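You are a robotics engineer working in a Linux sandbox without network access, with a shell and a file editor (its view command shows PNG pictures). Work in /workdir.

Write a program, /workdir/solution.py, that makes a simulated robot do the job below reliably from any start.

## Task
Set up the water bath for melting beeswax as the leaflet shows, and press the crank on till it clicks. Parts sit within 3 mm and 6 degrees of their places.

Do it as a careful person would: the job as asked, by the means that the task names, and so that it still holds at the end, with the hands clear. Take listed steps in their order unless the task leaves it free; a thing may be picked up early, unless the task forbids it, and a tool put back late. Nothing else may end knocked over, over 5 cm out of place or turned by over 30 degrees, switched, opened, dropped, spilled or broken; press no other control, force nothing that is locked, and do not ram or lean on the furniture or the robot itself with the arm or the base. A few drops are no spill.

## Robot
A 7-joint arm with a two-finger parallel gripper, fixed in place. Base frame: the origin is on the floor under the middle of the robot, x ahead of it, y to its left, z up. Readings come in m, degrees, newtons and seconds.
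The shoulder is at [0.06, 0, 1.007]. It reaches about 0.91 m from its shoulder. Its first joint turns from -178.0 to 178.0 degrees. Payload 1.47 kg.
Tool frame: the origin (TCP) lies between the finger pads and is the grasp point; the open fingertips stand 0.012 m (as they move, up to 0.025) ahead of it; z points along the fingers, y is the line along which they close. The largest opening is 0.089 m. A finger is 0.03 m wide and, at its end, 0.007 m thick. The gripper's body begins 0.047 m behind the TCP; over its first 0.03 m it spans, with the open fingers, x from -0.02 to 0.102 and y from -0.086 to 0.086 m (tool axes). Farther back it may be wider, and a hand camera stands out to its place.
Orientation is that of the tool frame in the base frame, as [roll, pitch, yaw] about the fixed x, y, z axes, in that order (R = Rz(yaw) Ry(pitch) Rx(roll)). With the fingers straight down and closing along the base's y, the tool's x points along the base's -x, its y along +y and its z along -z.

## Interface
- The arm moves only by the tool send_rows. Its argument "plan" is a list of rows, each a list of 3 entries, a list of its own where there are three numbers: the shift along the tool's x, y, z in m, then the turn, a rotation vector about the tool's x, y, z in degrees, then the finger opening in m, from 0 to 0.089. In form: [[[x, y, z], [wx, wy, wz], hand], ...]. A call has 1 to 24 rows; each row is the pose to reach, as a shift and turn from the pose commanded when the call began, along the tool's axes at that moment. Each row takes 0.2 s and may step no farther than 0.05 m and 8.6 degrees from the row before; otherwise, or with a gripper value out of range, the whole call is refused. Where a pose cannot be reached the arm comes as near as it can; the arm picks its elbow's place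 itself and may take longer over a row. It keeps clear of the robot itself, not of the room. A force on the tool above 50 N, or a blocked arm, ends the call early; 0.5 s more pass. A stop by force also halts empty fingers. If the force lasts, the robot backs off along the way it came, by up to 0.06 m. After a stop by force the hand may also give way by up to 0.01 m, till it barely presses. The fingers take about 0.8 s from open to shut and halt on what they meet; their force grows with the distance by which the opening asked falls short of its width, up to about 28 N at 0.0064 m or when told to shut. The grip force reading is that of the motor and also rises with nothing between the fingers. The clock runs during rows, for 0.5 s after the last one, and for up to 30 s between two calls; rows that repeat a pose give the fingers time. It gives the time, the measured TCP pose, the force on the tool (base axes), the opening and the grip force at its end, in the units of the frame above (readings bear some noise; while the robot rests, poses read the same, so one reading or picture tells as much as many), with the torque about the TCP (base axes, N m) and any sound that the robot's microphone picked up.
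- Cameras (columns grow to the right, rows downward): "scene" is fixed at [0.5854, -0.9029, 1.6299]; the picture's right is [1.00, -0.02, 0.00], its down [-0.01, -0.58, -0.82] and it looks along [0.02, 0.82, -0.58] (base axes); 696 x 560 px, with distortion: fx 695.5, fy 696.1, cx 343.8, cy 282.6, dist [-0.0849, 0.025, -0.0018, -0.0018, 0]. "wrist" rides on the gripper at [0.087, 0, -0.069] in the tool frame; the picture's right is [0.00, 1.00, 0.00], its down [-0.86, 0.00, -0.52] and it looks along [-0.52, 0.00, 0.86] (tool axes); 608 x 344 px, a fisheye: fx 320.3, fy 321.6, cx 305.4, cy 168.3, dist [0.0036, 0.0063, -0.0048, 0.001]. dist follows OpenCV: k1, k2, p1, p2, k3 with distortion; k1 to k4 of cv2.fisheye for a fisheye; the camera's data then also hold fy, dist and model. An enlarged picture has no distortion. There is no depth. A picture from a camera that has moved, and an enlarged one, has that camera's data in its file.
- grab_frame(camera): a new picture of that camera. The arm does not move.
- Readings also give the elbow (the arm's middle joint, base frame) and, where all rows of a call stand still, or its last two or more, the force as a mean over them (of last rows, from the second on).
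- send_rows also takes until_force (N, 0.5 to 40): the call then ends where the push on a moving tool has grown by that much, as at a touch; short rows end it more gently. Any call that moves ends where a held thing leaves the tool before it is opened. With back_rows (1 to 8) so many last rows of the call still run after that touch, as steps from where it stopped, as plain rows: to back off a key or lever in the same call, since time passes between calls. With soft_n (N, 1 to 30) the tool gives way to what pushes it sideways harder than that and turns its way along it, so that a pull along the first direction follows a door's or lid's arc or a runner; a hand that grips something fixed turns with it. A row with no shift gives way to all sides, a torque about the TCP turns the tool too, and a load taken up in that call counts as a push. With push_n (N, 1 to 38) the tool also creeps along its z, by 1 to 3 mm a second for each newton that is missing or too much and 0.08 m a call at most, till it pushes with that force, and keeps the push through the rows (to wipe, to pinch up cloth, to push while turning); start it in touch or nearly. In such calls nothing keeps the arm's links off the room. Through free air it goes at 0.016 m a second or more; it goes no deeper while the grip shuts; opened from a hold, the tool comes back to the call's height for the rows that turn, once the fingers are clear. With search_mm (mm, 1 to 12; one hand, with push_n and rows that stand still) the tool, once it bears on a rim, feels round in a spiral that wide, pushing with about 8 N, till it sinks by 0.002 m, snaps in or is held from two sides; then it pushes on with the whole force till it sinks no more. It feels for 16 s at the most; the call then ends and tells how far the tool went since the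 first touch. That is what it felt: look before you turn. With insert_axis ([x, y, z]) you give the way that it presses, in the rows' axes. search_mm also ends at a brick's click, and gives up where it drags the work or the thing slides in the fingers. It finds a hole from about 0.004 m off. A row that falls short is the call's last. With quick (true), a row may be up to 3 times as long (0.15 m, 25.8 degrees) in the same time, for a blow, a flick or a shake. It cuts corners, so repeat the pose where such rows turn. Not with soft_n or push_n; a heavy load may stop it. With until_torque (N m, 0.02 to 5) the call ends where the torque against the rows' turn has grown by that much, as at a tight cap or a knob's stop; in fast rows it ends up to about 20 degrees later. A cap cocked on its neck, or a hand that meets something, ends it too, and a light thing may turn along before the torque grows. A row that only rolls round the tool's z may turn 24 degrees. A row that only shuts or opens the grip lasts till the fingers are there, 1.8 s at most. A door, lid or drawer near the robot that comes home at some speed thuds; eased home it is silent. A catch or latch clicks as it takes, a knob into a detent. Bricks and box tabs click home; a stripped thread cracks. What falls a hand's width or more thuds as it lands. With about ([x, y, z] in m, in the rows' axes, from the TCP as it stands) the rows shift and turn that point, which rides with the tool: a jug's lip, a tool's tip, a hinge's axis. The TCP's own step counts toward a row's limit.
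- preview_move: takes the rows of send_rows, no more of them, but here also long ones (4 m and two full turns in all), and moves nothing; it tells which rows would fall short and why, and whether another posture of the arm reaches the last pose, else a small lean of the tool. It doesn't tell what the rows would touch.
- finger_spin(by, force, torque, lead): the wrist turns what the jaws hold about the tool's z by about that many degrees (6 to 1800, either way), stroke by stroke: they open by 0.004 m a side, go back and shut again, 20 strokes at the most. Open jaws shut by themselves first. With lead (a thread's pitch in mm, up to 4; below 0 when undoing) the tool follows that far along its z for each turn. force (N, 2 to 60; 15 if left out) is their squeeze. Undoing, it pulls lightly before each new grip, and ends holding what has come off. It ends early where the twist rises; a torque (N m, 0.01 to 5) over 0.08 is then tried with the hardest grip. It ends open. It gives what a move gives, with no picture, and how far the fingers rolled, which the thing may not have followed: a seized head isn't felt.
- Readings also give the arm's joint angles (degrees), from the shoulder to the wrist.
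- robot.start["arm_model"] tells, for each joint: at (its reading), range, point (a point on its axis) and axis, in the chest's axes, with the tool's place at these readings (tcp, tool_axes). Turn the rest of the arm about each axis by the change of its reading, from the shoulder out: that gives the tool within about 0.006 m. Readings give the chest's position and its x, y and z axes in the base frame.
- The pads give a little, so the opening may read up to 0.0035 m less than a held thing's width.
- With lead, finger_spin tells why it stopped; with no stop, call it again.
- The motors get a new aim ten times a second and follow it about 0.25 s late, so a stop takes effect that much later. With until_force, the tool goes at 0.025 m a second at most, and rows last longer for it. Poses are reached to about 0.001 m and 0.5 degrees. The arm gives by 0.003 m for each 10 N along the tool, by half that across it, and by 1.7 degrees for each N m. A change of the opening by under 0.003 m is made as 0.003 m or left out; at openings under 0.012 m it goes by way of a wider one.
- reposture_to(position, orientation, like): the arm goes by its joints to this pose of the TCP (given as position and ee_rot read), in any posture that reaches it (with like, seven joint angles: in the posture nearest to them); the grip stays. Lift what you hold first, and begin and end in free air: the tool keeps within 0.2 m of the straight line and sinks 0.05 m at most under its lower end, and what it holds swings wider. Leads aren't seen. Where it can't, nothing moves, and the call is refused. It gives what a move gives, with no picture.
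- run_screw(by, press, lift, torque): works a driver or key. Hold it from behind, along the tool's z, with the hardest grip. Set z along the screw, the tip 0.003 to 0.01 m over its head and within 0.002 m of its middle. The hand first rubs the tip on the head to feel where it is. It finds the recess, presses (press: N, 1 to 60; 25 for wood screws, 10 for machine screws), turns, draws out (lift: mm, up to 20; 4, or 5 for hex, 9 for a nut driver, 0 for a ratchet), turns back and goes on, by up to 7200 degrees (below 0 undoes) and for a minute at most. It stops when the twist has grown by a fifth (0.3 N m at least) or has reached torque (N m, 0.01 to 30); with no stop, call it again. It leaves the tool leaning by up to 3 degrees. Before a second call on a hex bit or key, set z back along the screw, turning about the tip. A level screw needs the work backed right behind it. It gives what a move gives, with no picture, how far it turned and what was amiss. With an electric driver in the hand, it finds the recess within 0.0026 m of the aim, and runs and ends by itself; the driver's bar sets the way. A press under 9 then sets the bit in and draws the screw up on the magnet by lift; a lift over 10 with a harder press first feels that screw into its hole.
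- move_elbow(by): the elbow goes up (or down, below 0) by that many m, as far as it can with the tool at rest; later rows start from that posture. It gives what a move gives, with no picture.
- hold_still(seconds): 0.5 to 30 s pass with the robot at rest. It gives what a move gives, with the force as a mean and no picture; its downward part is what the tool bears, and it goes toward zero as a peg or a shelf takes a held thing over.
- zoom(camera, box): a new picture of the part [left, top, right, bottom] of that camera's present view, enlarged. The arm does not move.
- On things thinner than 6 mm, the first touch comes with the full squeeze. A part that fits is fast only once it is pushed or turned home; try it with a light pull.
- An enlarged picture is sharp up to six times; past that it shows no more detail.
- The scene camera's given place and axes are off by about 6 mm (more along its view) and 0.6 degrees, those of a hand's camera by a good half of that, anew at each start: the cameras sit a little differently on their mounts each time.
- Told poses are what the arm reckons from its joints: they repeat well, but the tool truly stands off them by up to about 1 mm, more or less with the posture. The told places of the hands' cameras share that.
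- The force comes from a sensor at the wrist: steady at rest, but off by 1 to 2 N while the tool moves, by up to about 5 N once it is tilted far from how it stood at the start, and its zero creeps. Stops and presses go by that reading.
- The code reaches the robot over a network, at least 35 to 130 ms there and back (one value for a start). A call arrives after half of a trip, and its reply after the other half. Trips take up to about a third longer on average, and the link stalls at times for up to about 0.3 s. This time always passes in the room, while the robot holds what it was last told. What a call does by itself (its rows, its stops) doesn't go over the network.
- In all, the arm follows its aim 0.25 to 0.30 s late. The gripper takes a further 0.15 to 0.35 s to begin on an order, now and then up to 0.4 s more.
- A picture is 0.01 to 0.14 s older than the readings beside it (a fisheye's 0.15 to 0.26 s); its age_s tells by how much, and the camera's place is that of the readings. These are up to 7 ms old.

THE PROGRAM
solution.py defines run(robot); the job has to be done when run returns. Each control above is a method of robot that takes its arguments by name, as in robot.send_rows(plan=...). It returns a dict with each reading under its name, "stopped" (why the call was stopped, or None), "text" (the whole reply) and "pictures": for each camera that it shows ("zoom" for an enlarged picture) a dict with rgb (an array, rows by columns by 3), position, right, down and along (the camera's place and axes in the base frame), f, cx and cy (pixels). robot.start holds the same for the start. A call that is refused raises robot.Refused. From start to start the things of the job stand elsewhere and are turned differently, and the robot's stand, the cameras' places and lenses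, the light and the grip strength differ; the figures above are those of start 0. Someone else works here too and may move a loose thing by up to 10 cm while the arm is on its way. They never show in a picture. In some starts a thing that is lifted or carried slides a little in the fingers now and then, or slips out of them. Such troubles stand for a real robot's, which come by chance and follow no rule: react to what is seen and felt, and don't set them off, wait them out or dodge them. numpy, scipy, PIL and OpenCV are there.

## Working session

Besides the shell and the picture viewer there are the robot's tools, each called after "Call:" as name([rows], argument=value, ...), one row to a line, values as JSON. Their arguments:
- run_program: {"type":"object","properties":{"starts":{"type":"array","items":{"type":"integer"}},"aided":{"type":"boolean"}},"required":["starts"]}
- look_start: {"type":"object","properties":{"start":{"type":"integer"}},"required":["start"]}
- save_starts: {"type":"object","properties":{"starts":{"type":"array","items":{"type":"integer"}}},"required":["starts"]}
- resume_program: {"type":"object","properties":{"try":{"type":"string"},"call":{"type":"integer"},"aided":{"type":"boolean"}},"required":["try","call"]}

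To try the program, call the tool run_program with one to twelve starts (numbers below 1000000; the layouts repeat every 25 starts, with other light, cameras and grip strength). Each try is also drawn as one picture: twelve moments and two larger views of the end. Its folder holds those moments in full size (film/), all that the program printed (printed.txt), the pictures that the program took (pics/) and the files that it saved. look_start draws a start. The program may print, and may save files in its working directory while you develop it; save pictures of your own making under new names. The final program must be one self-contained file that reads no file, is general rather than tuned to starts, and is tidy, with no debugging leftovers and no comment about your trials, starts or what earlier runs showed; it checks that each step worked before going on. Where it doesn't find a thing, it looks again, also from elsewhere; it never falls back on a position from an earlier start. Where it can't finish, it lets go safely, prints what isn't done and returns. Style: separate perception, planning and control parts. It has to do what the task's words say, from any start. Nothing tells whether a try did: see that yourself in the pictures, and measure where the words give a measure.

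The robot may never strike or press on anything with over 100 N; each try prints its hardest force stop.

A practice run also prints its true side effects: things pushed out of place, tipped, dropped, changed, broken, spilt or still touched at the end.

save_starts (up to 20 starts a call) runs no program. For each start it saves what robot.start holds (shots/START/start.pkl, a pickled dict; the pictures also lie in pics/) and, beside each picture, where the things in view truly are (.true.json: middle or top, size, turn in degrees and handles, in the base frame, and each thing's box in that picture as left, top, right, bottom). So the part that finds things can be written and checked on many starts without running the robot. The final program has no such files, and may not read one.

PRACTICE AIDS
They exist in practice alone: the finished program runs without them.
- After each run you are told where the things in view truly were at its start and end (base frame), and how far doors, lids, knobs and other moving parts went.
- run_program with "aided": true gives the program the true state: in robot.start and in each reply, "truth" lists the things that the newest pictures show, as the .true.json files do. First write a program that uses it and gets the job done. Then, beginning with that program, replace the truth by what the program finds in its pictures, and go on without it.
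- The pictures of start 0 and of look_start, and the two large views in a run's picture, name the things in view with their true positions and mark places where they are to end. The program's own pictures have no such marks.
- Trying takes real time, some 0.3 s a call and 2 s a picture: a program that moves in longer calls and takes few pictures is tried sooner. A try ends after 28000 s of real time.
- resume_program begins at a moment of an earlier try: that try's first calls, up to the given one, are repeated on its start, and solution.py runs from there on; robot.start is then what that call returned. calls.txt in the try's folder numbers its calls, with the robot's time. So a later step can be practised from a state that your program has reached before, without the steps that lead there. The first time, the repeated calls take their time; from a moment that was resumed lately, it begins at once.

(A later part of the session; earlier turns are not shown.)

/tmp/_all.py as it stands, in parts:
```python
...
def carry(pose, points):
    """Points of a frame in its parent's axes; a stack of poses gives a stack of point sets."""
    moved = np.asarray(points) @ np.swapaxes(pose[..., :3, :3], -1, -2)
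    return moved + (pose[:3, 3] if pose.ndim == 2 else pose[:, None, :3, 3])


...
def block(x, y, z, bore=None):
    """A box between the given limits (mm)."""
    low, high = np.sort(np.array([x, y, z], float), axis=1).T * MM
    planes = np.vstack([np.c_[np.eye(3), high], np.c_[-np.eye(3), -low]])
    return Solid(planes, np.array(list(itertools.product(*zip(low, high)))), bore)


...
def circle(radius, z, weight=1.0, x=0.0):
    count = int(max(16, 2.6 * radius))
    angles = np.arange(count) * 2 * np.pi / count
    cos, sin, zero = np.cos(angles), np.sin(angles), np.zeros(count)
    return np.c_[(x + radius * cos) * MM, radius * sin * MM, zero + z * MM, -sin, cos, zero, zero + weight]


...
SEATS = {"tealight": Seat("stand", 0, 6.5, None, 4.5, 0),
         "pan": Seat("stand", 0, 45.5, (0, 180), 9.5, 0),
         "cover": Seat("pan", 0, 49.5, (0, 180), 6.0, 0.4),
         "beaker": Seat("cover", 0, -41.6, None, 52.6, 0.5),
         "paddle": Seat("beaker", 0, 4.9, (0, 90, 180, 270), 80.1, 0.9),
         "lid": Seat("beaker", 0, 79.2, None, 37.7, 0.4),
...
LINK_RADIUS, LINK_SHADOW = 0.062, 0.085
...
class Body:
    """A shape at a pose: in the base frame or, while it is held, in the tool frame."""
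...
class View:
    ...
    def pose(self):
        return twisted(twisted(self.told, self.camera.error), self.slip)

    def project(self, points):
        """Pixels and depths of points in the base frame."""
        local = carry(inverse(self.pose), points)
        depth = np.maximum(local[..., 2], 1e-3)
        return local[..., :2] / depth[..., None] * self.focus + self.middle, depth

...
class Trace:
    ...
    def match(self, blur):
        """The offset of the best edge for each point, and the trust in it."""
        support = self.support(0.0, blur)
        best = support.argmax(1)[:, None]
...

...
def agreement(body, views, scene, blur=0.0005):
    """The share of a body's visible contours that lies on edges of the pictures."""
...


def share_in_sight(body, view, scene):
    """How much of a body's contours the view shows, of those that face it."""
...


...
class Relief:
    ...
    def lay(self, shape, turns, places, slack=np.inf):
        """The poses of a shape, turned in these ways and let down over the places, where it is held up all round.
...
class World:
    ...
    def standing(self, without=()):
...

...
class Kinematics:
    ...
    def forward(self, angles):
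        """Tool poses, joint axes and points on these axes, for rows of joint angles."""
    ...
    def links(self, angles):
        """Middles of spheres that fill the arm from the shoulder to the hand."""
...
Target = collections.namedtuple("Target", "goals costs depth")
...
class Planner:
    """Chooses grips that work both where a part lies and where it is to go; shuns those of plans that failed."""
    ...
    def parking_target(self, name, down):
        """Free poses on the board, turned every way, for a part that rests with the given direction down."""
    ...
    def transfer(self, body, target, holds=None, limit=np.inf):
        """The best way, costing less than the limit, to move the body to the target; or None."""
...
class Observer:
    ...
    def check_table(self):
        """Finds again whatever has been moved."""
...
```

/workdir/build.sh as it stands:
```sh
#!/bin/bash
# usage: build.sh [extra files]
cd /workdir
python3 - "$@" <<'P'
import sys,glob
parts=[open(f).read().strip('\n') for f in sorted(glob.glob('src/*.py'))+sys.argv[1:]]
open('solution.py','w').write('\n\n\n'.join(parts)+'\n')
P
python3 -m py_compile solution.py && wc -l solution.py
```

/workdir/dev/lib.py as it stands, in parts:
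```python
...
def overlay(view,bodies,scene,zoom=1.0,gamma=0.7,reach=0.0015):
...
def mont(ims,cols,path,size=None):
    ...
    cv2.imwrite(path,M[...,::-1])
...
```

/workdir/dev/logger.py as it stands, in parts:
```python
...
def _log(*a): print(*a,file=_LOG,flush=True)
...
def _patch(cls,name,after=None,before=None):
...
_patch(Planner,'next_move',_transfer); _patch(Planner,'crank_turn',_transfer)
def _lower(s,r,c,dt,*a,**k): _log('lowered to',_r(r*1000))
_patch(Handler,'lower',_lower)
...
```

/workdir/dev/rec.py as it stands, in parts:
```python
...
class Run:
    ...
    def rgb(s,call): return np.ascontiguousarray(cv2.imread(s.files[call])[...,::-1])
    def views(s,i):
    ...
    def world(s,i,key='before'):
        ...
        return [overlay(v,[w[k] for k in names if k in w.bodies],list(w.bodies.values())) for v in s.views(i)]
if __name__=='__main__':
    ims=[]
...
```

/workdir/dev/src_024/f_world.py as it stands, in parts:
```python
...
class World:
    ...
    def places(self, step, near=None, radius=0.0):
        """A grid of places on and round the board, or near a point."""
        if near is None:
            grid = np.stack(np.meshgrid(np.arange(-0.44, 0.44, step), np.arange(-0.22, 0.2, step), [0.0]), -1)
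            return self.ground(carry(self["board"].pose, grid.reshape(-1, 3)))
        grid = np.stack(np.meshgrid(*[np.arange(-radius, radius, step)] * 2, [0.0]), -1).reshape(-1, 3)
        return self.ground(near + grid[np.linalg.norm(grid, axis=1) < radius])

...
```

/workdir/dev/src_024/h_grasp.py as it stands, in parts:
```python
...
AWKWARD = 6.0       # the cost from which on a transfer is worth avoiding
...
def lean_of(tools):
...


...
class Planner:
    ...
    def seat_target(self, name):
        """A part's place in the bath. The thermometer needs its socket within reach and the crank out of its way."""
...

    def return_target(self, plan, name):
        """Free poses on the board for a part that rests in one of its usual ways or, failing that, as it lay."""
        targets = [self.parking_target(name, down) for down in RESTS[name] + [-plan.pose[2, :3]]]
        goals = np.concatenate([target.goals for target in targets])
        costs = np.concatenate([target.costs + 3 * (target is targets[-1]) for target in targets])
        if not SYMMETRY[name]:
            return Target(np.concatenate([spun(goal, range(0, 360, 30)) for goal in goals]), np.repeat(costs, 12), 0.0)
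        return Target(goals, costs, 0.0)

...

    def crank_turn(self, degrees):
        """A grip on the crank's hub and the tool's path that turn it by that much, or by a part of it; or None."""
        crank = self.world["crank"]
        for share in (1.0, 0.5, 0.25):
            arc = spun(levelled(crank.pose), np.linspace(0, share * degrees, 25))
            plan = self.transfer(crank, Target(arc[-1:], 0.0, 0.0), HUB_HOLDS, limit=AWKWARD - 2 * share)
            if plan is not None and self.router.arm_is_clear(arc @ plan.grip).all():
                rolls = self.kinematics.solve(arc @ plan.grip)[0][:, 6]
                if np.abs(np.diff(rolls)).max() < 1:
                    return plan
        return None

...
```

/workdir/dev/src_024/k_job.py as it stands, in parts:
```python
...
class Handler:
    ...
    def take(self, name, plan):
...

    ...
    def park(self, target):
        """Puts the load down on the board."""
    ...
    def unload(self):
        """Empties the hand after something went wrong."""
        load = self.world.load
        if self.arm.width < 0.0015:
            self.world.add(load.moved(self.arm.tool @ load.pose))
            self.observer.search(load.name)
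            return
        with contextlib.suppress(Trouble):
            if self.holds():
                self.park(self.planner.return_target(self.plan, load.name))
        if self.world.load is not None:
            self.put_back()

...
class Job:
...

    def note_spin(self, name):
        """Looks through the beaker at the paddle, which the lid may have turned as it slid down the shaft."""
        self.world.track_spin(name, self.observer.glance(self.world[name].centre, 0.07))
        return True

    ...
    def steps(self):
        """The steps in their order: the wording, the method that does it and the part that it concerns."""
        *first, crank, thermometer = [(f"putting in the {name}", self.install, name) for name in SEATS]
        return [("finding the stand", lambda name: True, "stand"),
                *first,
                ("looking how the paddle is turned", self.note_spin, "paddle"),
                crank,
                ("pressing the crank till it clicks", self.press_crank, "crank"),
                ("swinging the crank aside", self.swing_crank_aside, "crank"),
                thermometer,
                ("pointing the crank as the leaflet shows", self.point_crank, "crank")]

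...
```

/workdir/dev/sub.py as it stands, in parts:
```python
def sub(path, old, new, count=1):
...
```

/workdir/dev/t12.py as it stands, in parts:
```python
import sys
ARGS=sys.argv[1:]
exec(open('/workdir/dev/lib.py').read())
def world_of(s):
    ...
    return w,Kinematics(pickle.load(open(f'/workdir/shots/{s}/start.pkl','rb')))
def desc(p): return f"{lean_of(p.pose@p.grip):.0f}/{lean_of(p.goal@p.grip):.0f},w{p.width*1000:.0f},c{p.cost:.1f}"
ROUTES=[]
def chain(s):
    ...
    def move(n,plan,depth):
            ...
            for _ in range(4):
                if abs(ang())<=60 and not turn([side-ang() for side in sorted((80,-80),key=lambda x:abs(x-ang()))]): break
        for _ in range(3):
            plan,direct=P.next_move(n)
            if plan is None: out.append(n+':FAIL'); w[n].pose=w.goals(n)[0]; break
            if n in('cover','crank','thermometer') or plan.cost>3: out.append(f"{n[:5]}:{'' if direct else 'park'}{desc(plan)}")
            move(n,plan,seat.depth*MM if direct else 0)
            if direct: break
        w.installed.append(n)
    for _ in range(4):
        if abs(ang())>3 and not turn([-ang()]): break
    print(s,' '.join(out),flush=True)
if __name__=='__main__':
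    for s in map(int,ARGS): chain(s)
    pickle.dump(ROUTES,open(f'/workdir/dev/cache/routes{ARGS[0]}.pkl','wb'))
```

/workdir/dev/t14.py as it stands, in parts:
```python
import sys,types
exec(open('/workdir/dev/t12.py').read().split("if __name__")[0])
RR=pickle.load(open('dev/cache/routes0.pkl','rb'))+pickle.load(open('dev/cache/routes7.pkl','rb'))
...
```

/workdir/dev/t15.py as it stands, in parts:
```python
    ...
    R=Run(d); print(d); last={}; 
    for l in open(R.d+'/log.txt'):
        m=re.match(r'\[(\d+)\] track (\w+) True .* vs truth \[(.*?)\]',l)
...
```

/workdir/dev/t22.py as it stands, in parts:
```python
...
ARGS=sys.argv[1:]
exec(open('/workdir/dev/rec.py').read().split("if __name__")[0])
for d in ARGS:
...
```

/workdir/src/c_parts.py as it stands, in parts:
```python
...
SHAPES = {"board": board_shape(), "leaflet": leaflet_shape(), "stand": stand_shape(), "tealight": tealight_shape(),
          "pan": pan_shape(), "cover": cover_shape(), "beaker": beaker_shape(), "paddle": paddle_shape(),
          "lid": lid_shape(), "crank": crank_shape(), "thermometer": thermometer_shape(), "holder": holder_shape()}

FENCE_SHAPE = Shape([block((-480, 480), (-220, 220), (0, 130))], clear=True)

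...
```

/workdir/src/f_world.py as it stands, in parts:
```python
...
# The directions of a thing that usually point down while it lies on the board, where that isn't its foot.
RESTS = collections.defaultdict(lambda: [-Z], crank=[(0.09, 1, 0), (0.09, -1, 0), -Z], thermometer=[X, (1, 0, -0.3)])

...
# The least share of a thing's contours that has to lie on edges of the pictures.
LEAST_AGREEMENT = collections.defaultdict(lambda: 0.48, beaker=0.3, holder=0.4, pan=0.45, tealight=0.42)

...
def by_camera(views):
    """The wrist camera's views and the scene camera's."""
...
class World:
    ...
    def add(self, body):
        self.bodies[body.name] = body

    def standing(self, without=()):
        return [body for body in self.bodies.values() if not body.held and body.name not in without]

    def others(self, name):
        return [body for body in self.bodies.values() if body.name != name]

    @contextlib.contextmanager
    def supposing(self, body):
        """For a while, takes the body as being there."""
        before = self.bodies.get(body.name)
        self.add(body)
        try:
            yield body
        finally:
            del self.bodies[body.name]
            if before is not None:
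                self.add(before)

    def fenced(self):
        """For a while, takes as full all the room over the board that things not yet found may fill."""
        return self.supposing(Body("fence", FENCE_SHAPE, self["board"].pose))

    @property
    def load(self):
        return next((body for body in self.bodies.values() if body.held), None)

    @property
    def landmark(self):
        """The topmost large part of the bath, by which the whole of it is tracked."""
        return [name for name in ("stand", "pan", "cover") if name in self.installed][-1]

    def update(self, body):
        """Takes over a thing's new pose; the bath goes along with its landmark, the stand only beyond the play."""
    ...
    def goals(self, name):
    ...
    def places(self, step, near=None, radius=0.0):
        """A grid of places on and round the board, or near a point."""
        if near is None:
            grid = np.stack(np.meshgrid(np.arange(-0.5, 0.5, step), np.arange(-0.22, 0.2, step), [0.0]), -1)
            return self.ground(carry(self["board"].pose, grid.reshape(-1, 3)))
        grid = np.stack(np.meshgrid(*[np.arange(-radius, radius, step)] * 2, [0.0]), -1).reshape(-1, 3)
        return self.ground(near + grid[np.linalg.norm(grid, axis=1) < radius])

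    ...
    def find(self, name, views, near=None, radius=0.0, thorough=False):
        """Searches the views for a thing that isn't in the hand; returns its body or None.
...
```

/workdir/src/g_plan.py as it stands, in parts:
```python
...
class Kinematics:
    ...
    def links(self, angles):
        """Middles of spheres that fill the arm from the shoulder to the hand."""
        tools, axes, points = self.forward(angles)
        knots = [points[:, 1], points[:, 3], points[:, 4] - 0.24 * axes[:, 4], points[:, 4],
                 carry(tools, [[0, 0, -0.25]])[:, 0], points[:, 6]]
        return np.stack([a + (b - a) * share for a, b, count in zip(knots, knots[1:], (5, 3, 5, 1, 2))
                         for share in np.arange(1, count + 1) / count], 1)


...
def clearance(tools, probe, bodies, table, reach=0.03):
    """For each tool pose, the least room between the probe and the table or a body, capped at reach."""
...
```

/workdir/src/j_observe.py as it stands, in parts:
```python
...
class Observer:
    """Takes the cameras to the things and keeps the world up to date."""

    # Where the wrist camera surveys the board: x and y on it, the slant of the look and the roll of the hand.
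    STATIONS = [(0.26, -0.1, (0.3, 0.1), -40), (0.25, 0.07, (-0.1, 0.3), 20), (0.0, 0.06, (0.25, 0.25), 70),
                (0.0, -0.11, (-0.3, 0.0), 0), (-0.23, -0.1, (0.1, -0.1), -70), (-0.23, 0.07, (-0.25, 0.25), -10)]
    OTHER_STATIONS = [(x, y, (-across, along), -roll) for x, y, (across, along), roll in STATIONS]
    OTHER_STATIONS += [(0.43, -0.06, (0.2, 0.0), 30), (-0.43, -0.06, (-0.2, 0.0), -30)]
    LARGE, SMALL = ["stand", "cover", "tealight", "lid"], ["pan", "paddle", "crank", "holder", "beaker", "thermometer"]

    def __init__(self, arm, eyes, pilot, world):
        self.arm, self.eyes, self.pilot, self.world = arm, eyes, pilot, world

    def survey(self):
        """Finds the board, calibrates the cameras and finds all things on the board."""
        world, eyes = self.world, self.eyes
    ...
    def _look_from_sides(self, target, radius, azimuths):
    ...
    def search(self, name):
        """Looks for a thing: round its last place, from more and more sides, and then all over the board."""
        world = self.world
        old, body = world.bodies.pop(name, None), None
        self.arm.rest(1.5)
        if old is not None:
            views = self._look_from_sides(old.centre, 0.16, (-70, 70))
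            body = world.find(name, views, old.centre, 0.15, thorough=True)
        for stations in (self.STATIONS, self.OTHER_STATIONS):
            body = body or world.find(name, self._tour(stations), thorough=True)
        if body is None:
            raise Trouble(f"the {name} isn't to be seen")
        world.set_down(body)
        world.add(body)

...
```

```bash
cd /workdir && cat > /tmp/e.py <<'E'
exec(open('dev/sub.py').read())
sub('src/f_world.py','np.arange(-0.5, 0.5, step)','np.arange(-0.44, 0.44, step)')
sub('src/c_parts.py','block((-480, 480), (-220, 220), (0, 130))','block((-450, 450), (-220, 220), (0, 130))')
sub('src/j_observe.py','[(0.43, -0.06, (0.2, 0.0), 30), (-0.43, -0.06, (-0.2, 0.0), -30)]','[(0.38, -0.06, (0.2, 0.0), 30), (-0.38, -0.06, (-0.2, 0.0), -30)]')
sub('src/j_observe.py','''            views = self._look_from_sides(old.centre, 0.16, (-70, 70))
            body = world.find(name, views, old.centre, 0.15, thorough=True)
''','''            views = self._look_from_sides(old.centre, 0.16, (-70, 70))
            body = (world.find(name, views, old.centre, 0.15, thorough=True)
                    or world.find(name, by_camera(views)[0], old.centre, 0.15, thorough=True))
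''')
E
python3 /tmp/e.py; cat > /tmp/c.py <<'E'
exec(open('/workdir/dev/rec.py').read().split("if __name__")[0])
import os
# wrist-only finds: true positives, and false positives where the thing is absent
for d in sorted(glob.glob('/workdir/runs/0[12]*/rec.pkl')):
    d=d.split('/')[-2]
    if d<'017': continue
    R=Run(d)
    for i,r in enumerate(R.rec):
        if r['kind']!='find' or not r['args'][0] or len(r['views'])!=4: continue
        if d=='024_start71' and i>70: continue
        w=R.world(i); a,k=r['args']; n=r['name']; vs=by_camera(R.views(i))[0]
        b=w.find(n,vs,*a,**k)
        nxt=R.rec[i+1]['before']['bodies'].get(n)
        out=f"{d} {i} {n} was {r['ok']} wrist {b and (np.round(b.centre,3),round(float(agreement(b,vs,w.others(n))),2))} next {nxt and np.round(carry(nxt[0],SHAPES[n].centre),3)}"
        for m in ('beaker','thermometer','tealight','crank','lid'):
            if m!=n and m in w.bodies and np.linalg.norm((w[m].centre-a[0])[:2])>0.22:
                old=w.bodies.pop(m); f=w.find(m,vs,*a,**k); w.add(old)
                out+=f" | {m} "+(f"FALSE {np.round(f.centre,3)} {agreement(f,vs,w.others(m)):.2f}" if f else '-')
        print(out,flush=True)
E
OMP_NUM_THREADS=1 python3 /tmp/c.py
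```

```text
017_start12 22 thermometer was True wrist (array([0.843, 0.004, 0.768]), 0.76) next [0.843 0.004 0.768] | beaker - | tealight FALSE [0.678 0.285 0.764] 0.65
017_start3 47 paddle was True wrist (array([0.554, 0.116, 0.806]), 0.82) next [0.554 0.116 0.806] | thermometer -
017_start6 19 thermometer was True wrist (array([ 0.836, -0.102,  0.766]), 0.55) next [ 0.836 -0.102  0.766] | beaker - | tealight FALSE [0.721 0.142 0.765] 0.70 | lid -
018_start34 19 thermometer was True wrist (array([ 0.686, -0.017,  0.768]), 0.61) next [ 0.686 -0.017  0.767] | beaker - | tealight FALSE [0.679 0.261 0.762] 0.76
018_start36 11 thermometer was True wrist (array([0.723, 0.311, 0.757]), 0.63) next [0.723 0.31  0.758] | beaker - | tealight - | crank - | lid -
020_start16 40 thermometer was True wrist (array([ 0.82 , -0.079,  0.783]), 0.65) next [ 0.82  -0.079  0.782] | beaker - | tealight FALSE [ 0.822 -0.078  0.748] 0.59 | lid -
020_start16 46 beaker was True wrist (array([0.442, 0.246, 0.793]), 0.46) next [0.442 0.247 0.793] | thermometer - | tealight FALSE [0.218 0.293 0.747] 0.51 | crank - | lid -
024_start41 38 thermometer was True wrist (array([ 0.82 , -0.081,  0.783]), 0.67) next [ 0.82  -0.081  0.783] | beaker - | tealight FALSE [ 0.819 -0.079  0.751] 0.59 | lid -
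024_start66 40 thermometer was True wrist (array([ 0.821, -0.079,  0.783]), 0.7) next [ 0.821 -0.079  0.783] | beaker - | tealight FALSE [ 0.823 -0.078  0.748] 0.61 | lid -
024_start71 39 beaker was False wrist (array([0.494, 0.47 , 0.767]), 0.42) next None | thermometer - | tealight FALSE [0.5   0.443 0.758] 0.58 | crank - | lid -
024_start71 69 crank was True wrist (array([0.73 , 0.093, 0.76 ]), 0.71) next [0.73  0.093 0.76 ] | thermometer -
```

```bash
cd /workdir && cat > /tmp/c.py <<'E'
exec(open('/workdir/dev/rec.py').read().split("if __name__")[0])
R=Run('024_start71'); true=R.world(42,'after')['beaker']
ims=[]
for i in (38,39,36):
    w=R.world(i)
    for v in R.views(i):
        if v.camera.name=='scene' and share_in_sight(true,v,w.others('beaker'))>0.3:
            im=overlay(v,[true],list(w.bodies.values()))
            for p,dp in zip(*v.project(v.links)): cv2.circle(im,p.astype(int).tolist(),int(LINK_SHADOW*v.focus/dp),(255,0,0),1)
            ims.append(im)
mont(ims,4,'/workdir/pics/a.png',450)
E
python3 /tmp/c.py
```

```text
(no output)
```

View /workdir/pics/a.png

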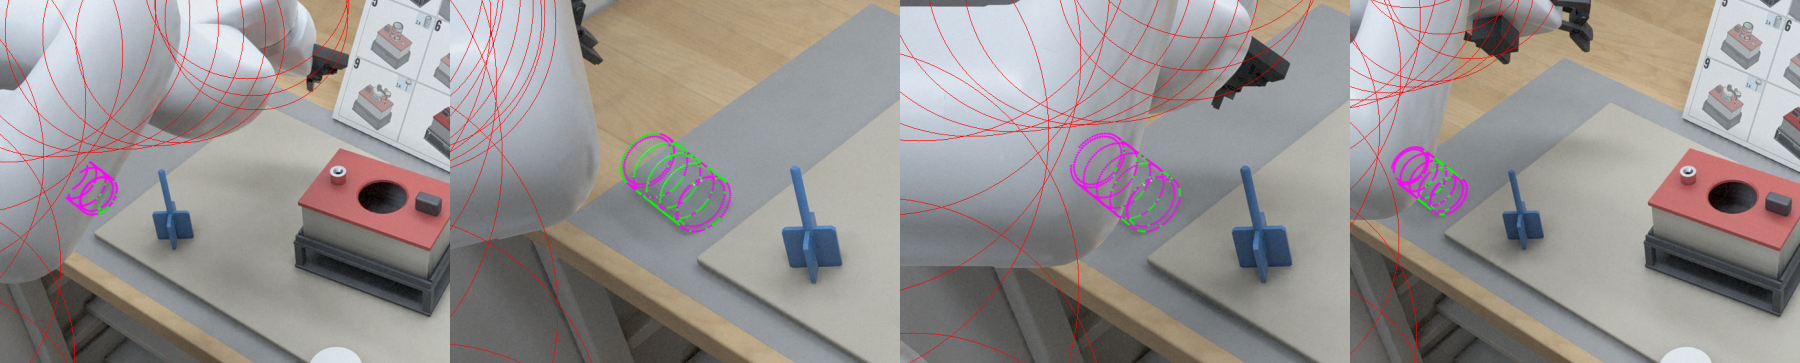

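```bash
cd /workdir && cat > /tmp/c.py <<'E'
exec(open('/workdir/dev/rec.py').read().split("if __name__")[0])
import re
def views_with_angles(d):
    R=Run(d); q={}
    for l in open(R.d+'/log.txt'):
        m=re.match(r'\s+#(\d+) .* q (\[[^\]]*\])',l)
        if m: q[int(m[1])]=eval(m[2])
    out=[];seen=set()
    for i,r in enumerate(R.rec):
        if r['kind'] in('find','moved'):
            for v in R.views(i) if any(e['call'] not in seen and e['camera']=='scene' for e in r['views']) else ():
                if v.camera.name=='scene' and v.call not in seen:
                    seen.add(v.call); k=max(c for c in q if c<v.call); out.append((v,np.radians([q[k]]),R.kin))
    return out
V=views_with_angles('024_start71')+views_with_angles('024_start41')+views_with_angles('018_start34')+views_with_angles('017_start3')
sel=[]
for v,q,kin in V:
    p,dp=v.project(v.links[:5]); r=LINK_SHADOW*v.focus/dp
    if ((p[:,0]>-r*1.2)&(p[:,0]<v.size[0]+r*1.2)&(p[:,1]>-r*1.2)&(p[:,1]<v.size[1]+r*1.2)).sum()>=3: sel.append((v,q,kin))
print(len(V),len(sel))
ims=[]
for v,q,kin in sel[::max(1,len(sel)//12)][:12]:
    im=v.rgb.copy()
    L=kin.links(q)[0]; _,axes,pts=kin.forward(q)
    for j,(p,dp) in enumerate(zip(*v.project(L))): cv2.circle(im,p.astype(int).tolist(),int(LINK_SHADOW*v.focus/dp),(255,0,0) if j<5 else (0,0,255),1)
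    for j in (1,3):
        a=v.project(pts[0,j]+np.outer([0,0.1],axes[0,j]))[0].astype(int); cv2.arrowedLine(im,a[0].tolist(),a[1].tolist(),(0,160,0),2)
    cv2.putText(im,str(np.degrees(q[0,:4]).round().astype(int)),(5,20),0,0.7,(0,0,0),2)
    ims.append(im)
mont(ims,4,'/workdir/pics/a.png',450)
print(kin.points,kin.axes,np.degrees(kin.given))
E
python3 /tmp/c.py
```

```text
57 9
[[0.06   0.     1.0069]
 [0.06   0.     1.0069]
 [0.0737 0.0236 1.2986]
 [0.0987 0.0695 1.2937]
 [0.2645 0.3735 1.3524]
 [0.2645 0.3735 1.3524]
 [0.3008 0.4401 1.2554]] [[ 0.      0.      1.    ]
 [-0.8644  0.5028  0.    ]
 [ 0.0468  0.0804  0.9957]
 [-0.8781  0.4785  0.0026]
 [ 0.4776  0.8769 -0.0546]
 [-0.8782  0.4783 -0.0001]
 [-0.0001 -0.0004 -1.    ]] [  59.79    5.34    1.61   87.79   -0.15   86.89 -118.63]
```

View /workdir/pics/a.png

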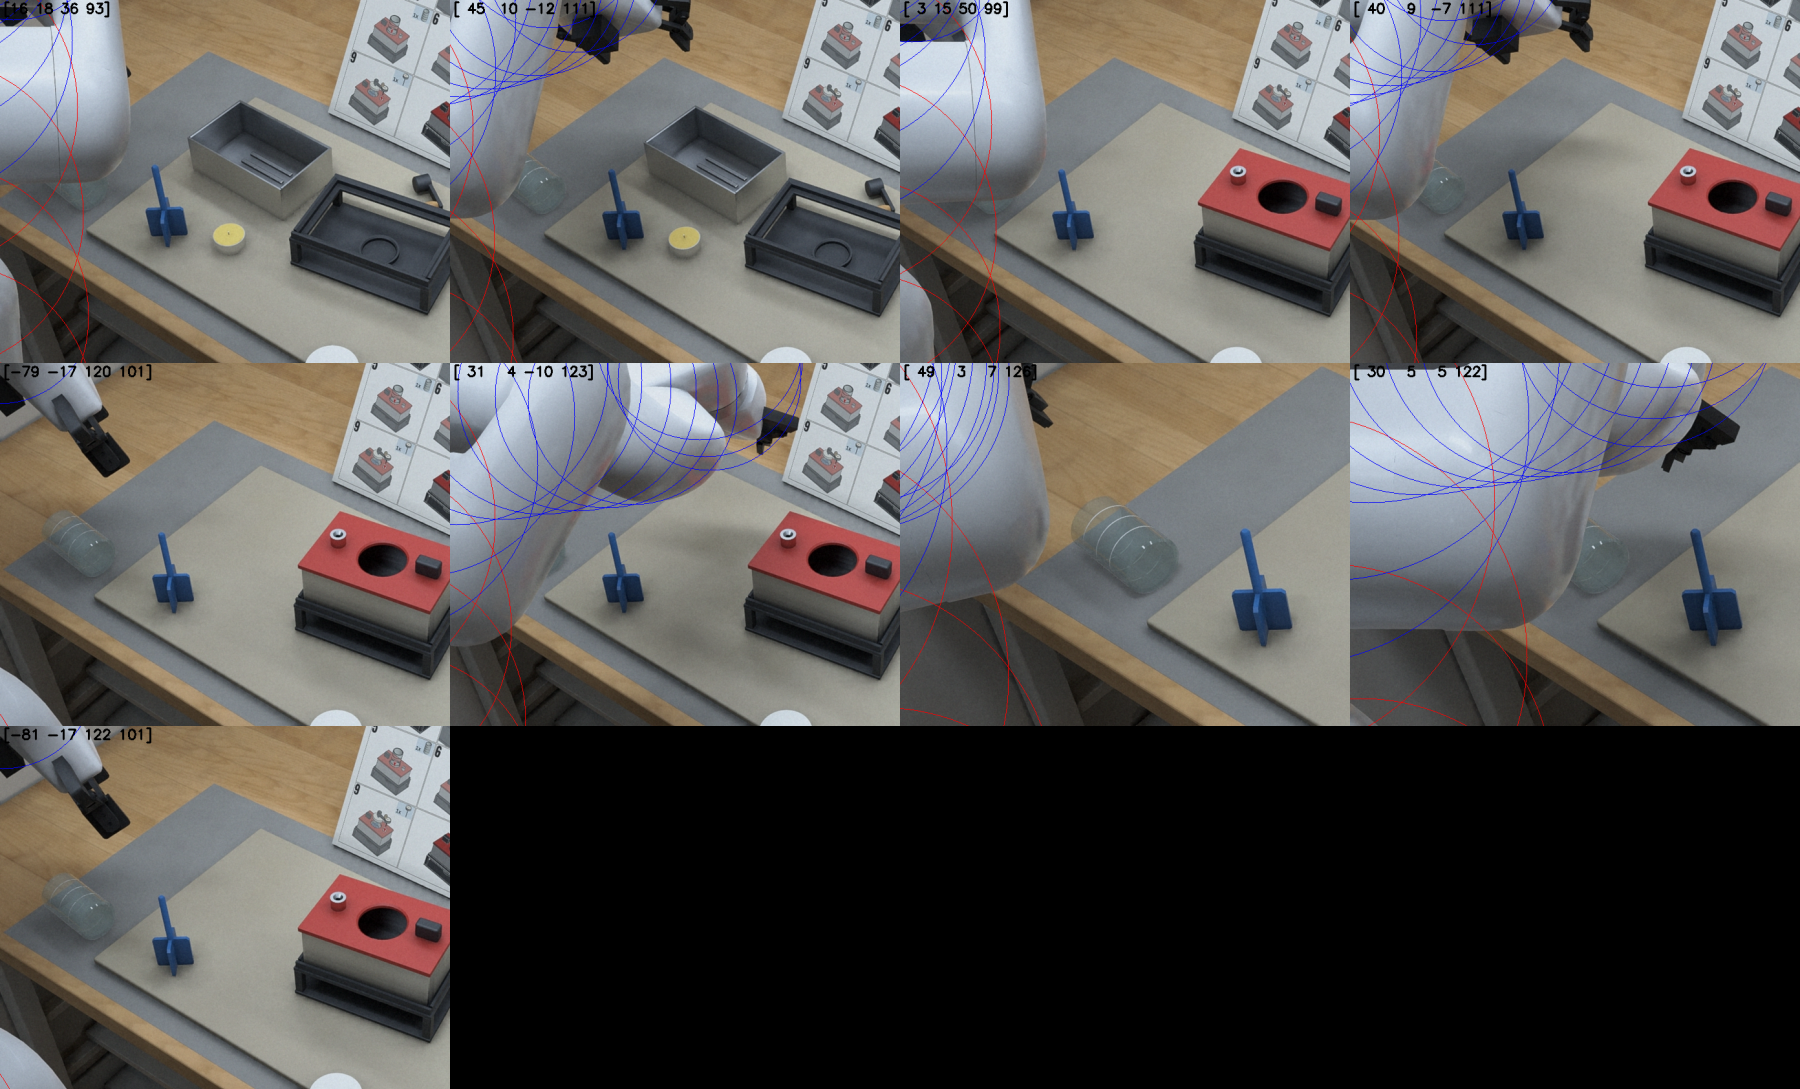

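```bash
cd /workdir && cat > /tmp/e.py <<'E'
exec(open('dev/sub.py').read())
sub('src/j_observe.py','''            body = (world.find(name, views, old.centre, 0.15, thorough=True)
                    or world.find(name, by_camera(views)[0], old.centre, 0.15, thorough=True))
''','''            body = world.find(name, views, old.centre, 0.15, thorough=True)
''')
sub('src/g_plan.py','''        """Middles of spheres that fill the arm from the shoulder to the hand."""
        tools, axes, points = self.forward(angles)
        knots = [points[:, 1], points[:, 3], points[:, 4] - 0.24 * axes[:, 4], points[:, 4],
                 carry(tools, [[0, 0, -0.25]])[:, 0], points[:, 6]]
        return np.stack([a + (b - a) * share for a, b, count in zip(knots, knots[1:], (5, 3, 5, 1, 2))
''','''        """Middles of spheres that fill the arm from the shoulder to the hand; the forearm starts beside the elbow."""
        tools, axes, points = self.forward(angles)
        beside, forearm = points[:, 3] - 0.075 * axes[:, 3], points[:, 4] - 0.24 * axes[:, 4]
        knots = [points[:, 1], points[:, 3], beside, forearm - 0.06 * axes[:, 3], forearm, points[:, 4],
                 carry(tools, [[0, 0, -0.25]])[:, 0], points[:, 6]]
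        return np.stack([a + (b - a) * share for a, b, count in zip(knots, knots[1:], (5, 1, 3, 1, 5, 1, 2))
''')
E
python3 /tmp/e.py; sed -i 's/(255,0,0) if j<5 else (0,0,255),1)/(255,0,0) if j<5 else (0,160,0) if j<9 else (0,0,255),1)/; s/\.sum()>=3/.sum()>=1/' /tmp/c.py; python3 /tmp/c.py | head -1
```

```text
57 10
```

View /workdir/pics/a.png

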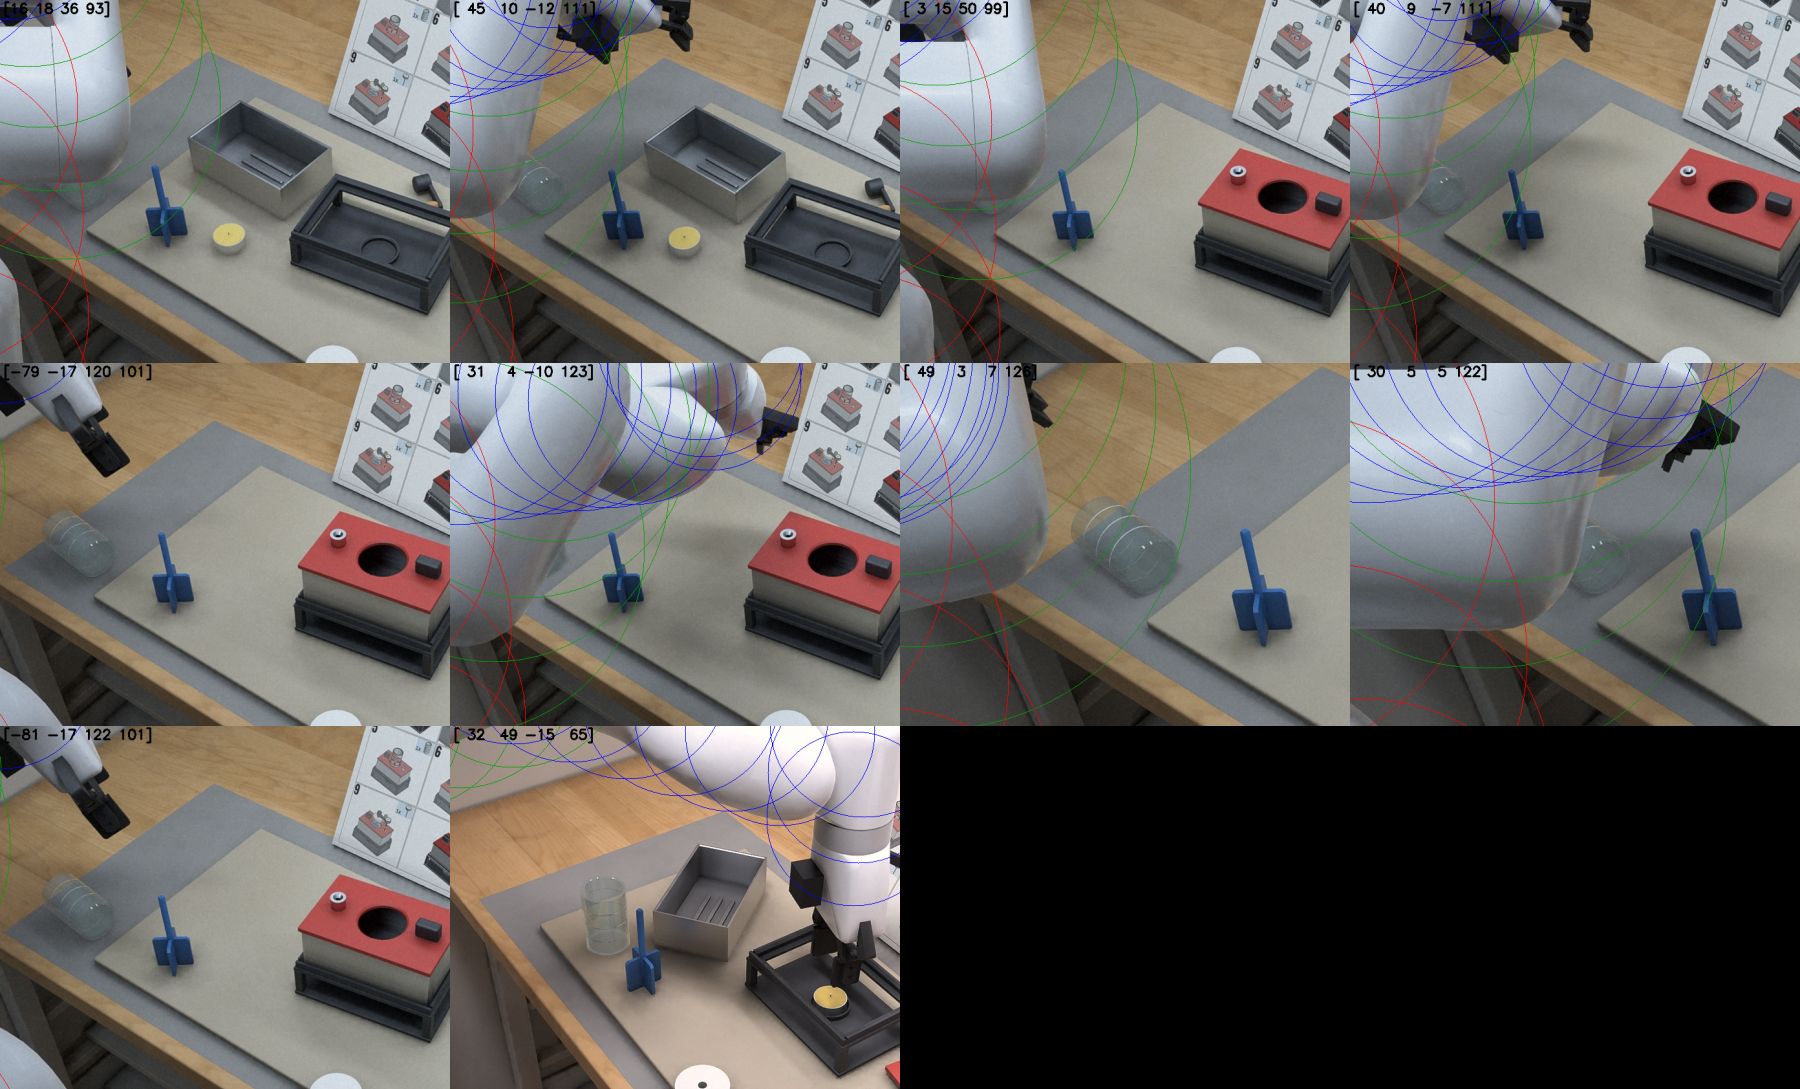

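```bash
cd /workdir && cat > /tmp/e.py <<'E'
exec(open('dev/sub.py').read())
sub('src/g_plan.py','points[:, 3] - 0.075 * axes[:, 3]','points[:, 3] - 0.062 * axes[:, 3]')
sub('src/g_plan.py','forearm - 0.06 * axes[:, 3]','forearm - 0.04 * axes[:, 3]')
sub('src/f_world.py','''    @property
    def load(self):
''','''    @contextlib.contextmanager
    def built_up_to(self, name):
        """For a while, takes all the parts that come before the named one as being in their places."""
        with contextlib.ExitStack() as stack:
            for earlier in list(SEATS)[:list(SEATS).index(name)]:
                if earlier not in self.installed:
                    stack.enter_context(self.supposing(Body(earlier, SHAPES[earlier], self.goals(earlier)[0])))
            yield

    @property
    def load(self):
''')
E
python3 /tmp/e.py; cat > dev/t23.py <<'E'
import sys
ARGS=sys.argv[1:]
exec(open('/workdir/dev/t12.py').read().split("ROUTES=")[0].replace("ARGS=sys.argv[1:]",""))
for s in map(int,ARGS):
    w,kin=world_of(s); P=Planner(kin,w); out=[]
    for n in list(SEATS)[2:]:
        if n not in w.bodies: continue
        b=w[n]; gap=clearance(b.pose[None],b.shape.probe,[w['stand']],-np.inf,0.2)[0]
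        if gap>0.12: continue
        t0=time.time()
        here=Target(b.pose[None],0.0,0.0)
        ts=[P.parking_target(n,d) for d in RESTS[n]+[-b.pose[2,:3]]]
        tg=Target(np.concatenate([t.goals for t in ts]),np.concatenate([t.costs for t in ts]),0.0)
        now=P.transfer(b,tg)
        with w.built_up_to(n): later=P.transfer(b,tg)
        f=lambda p:'None' if p is None else f'{p.cost:.1f}'
        out.append(f"{n[:5]}({gap*1000:.0f}) {f(now)}/{f(later)} {time.time()-t0:.0f}s;")
    print(s,*out,flush=True)
E
export OMP_NUM_THREADS=1; (python3 dev/t23.py 21 0 1 2 3 4 5 > /tmp/o1 2>&1 & python3 dev/t23.py 16 6 7 8 9 10 11 12 > /tmp/o2 2>&1; wait); cat /tmp/o1 /tmp/o2
```

```text
21 cover(115) 1.6/1.6 3s; lid(89) 1.7/1.7 5s; crank(25) 3.2/6.3 12s; therm(97) 1.4/1.4 3s;
0 cover(26) 2.4/2.5 2s; lid(71) 1.5/1.6 5s; crank(91) 2.8/2.8 12s;
1 cover(62) 2.6/2.6 3s; paddl(83) 1.1/1.1 4s; lid(69) 1.6/1.8 6s;
2 cover(109) 2.9/2.9 3s; paddl(47) 0.8/0.8 3s;
3 cover(34) 2.8/3.1 3s; lid(55) 1.9/2.1 6s; crank(42) 3.6/3.7 10s; therm(83) 2.0/2.2 5s;
4 cover(18) None/None 2s; paddl(67) 1.0/1.0 3s; crank(61) 3.1/3.2 11s;
5 cover(40) 1.7/1.7 2s; paddl(109) 0.7/0.7 2s; lid(55) 1.6/1.6 4s; crank(89) 2.9/2.9 11s;
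16 cover(80) 4.8/5.1 5s; paddl(68) 0.9/0.9 4s; lid(115) 1.7/1.9 5s; crank(28) 3.1/3.4 12s;
6 cover(29) 7.6/None 5s; paddl(43) 1.1/1.1 3s; lid(63) 2.1/2.1 5s; crank(33) 1.8/2.1 7s;
7 cover(109) 2.4/2.4 2s; crank(33) 2.7/2.7 10s;
8 cover(67) 2.9/2.9 3s;
9 cover(20) 3.6/3.6 3s; paddl(75) 1.0/1.0 3s; lid(104) 1.5/1.7 5s; crank(28) 3.4/3.7 11s; therm(106) 1.6/1.9 4s;
10 cover(59) 2.6/2.6 3s; paddl(74) 0.5/0.5 2s; lid(96) 2.0/2.0 5s; crank(44) 2.8/2.8 9s;
11 cover(98) 2.1/2.1 3s; paddl(53) 0.6/0.6 2s;
12 paddl(49) 0.8/0.8 3s; lid(64) 1.6/1.6 5s;
```

```bash
cd /workdir && cat > /tmp/e.py <<'E'
exec(open('dev/sub.py').read())
sub('src/h_grasp.py','''    def return_target(self, plan, name):
        """Free poses on the board for a part that rests in one of its usual ways or, failing that, as it lay."""
        targets = [self.parking_target(name, down) for down in RESTS[name] + [-plan.pose[2, :3]]]
''','''    def resting_target(self, name, pose):
        """Free poses on the board for a part that rests in one of its usual ways or, failing that, as in that pose."""
        targets = [self.parking_target(name, down) for down in RESTS[name] + [-pose[2, :3]]]
''')
sub('src/k_job.py','self.planner.return_target(self.plan, load.name)','self.planner.resting_target(load.name, self.plan.pose)')
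sub('src/h_grasp.py','''    def crank_turn(self, degrees):
''','''    def way_out(self, body):
        """A transfer that takes a part away before the growing bath hems it in; None where there is no need."""
        with self.world.built_up_to(body.name):
            if self.transfer(body, self.seat_target(body.name), limit=AWKWARD):
                return None
            target = self.resting_target(body.name, body.pose)
            later = self.transfer(body, target)
        return self.transfer(body, target, limit=min(later.cost - 1.5, AWKWARD) if later else AWKWARD)

    def crank_turn(self, degrees):
''')
sub('src/k_job.py','''    def note_spin(self, name):
''','''    def make_room(self, name):
        """Moves away the parts that would be hard to get at once the bath has grown beside them."""
        self.observer.check_table()
        for body in self.world.standing(self.world.installed):
            plan = body.name in SEATS and self.planner.way_out(body)
            if plan:
                self.handler.take(body.name, plan)
                self.handler.park(Target(plan.goal[None], 0.0, 0.0))
                return False
        return True

    def note_spin(self, name):
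''')
sub('src/k_job.py','''        *first, crank, thermometer = [(f"putting in the {name}", self.install, name) for name in SEATS]
        return [("finding the stand", lambda name: True, "stand"),
                *first,
''','''        tealight, *others, crank, thermometer = [(f"putting in the {name}", self.install, name) for name in SEATS]
        return [("finding the stand", lambda name: True, "stand"),
                tealight,
                ("making room round the stand", self.make_room, "stand"),
                *others,
''')
sub('dev/t12.py','''        w.installed.append(n)
''','''        w.installed.append(n)
        if n=='tealight':
            t0=time.time()
            for b in w.standing(w.installed):
                plan=b.name in SEATS and P.way_out(b)
                if plan: out.append(f'OUT:{b.name}{desc(plan)}'); move(b.name,plan,0)
            out.append(f'{time.time()-t0:.0f}s')
''')
sub('dev/logger.py','''def _lower(''','''def _wayout(s,r,c,dt,b):
    if r: _log(f"way out {b.name} direct=False lean {lean_of(r.pose@r.grip):.0f}/{lean_of(r.goal@r.grip):.0f} w{r.width*1000:.0f} cost {r.cost:.1f} {dt:.0f}s")
_patch(Planner,'way_out',_wayout)
def _lower(''')
E
python3 /tmp/e.py; export OMP_NUM_THREADS=1; (timeout 560 python3 dev/t12.py 21 0 1 2 3 4 5 > /tmp/o1 2>&1 & timeout 560 python3 dev/t12.py 6 16 7 8 9 10 11 12 > /tmp/o2 2>&1; wait); cat /tmp/o1 /tmp/o2
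```

```text
21 OUT:crank9/8,w58,c3.1 20s cover:0/0,w28,c1.1 crank:23/68,w58,c4.3 therm:38/52,w35,c2.4 turn:0/0,w22,c0.3
0 5s cover:15/15,w28,c4.5 crank:23/68,w58,c3.9 therm:21/75,w35,c3.6 turn:0/0,w22,c0.4
1 4s cover:15/15,w14,c5.9 crank:19/75,w58,c5.3 therm:42/22,w35,c1.9 turn:15/15,w22,c0.5
2 4s cover:52/52,w28,c4.1 crank:27/38,w58,c2.4 turn:15/15,w22,c0.5
3 21s cover:38/38,w18,c4.4 crank:park14/9,w58,c8.1 crank:23/68,w58,c4.8 therm:23/68,w35,c2.9 turn:0/0,w22,c0.3
4 14s cover:15/15,w28,c0.9 crank:31/60,w58,c4.3 therm:park37/22,w4,c5.2 therm:30/60,w35,c2.5 turn:0/0,w22,c0.4
5 6s cover:0/0,w28,c0.4 crank:15/75,w58,c4.7 therm:19/60,w35,c2.4 turn:0/0,w22,c0.3
6 OUT:cover30/30,w18,c4.6 17s cover:7/8,w28,c0.6 crank:22/22,w22,c1.3 therm:park21/32,w35,c4.3 therm:36/38,w35,c1.8 turn:8/8,w22,c0.3
16 20s cover:45/45,w14,c2.8 crank:park15/15,w58,c7.2 crank:23/68,w58,c4.5 therm:park33/30,w35,c4.6 therm:38/52,w35,c2.3 turn:0/0,w22,c0.4
7 6s cover:30/30,w14,c1.6 crank:38/52,w58,c4.6 therm:37/52,w35,c3.1 turn:0/0,w22,c0.4
8 7s cover:22/22,w14,c3.8 crank:30/38,w58,c2.7 therm:23/68,w35,c2.9 turn:15/15,w22,c0.6
9 4s cover:38/38,w28,c1.8 crank:16/75,w58,c5.1 therm:37/52,w35,c2.4 turn:0/0,w22,c0.8
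10 16s cover:30/30,w18,c3.2 crank:15/75,w58,c5.0 therm:47/45,w35,c2.7 turn:15/15,w22,c0.9 turn:8/8,w22,c0.4
11 14s cover:park15/15,w14,c2.7 cover:0/0,w28,c0.6 crank:23/68,w58,c4.8 therm:park17/24,w35,c3.5 therm:21/52,w35,c2.0 turn:0/0,w22,c0.4
12 15s cover:park8/7,w28,c3.5 cover:15/15,w14,c1.0 crank:31/45,w58,c2.9 therm:park21/15,w4,c4.0 therm:45/45,w35,c2.5 turn:8/8,w22,c0.4
```

```bash
cd /workdir && ./build.sh dev/logger.py && awk 'length>120' src/*.py | head; cat > dev/chk.py <<'E'
import re,sys,numpy as np
# reads run_program text on stdin or from files; judges by the true end positions
H={'oblong water pan':.824,'red pan cover':.861,'melting beaker':.847,'stirring paddle':.865,'beaker lid':.891,'dial thermometer':.856,'stirring crank':.924}
E
ls runs/024_start41
```

```text
2674 solution.py
calls.txt
film
film.png
log.txt
pics
printed.txt
rec.pkl
solution.py
```

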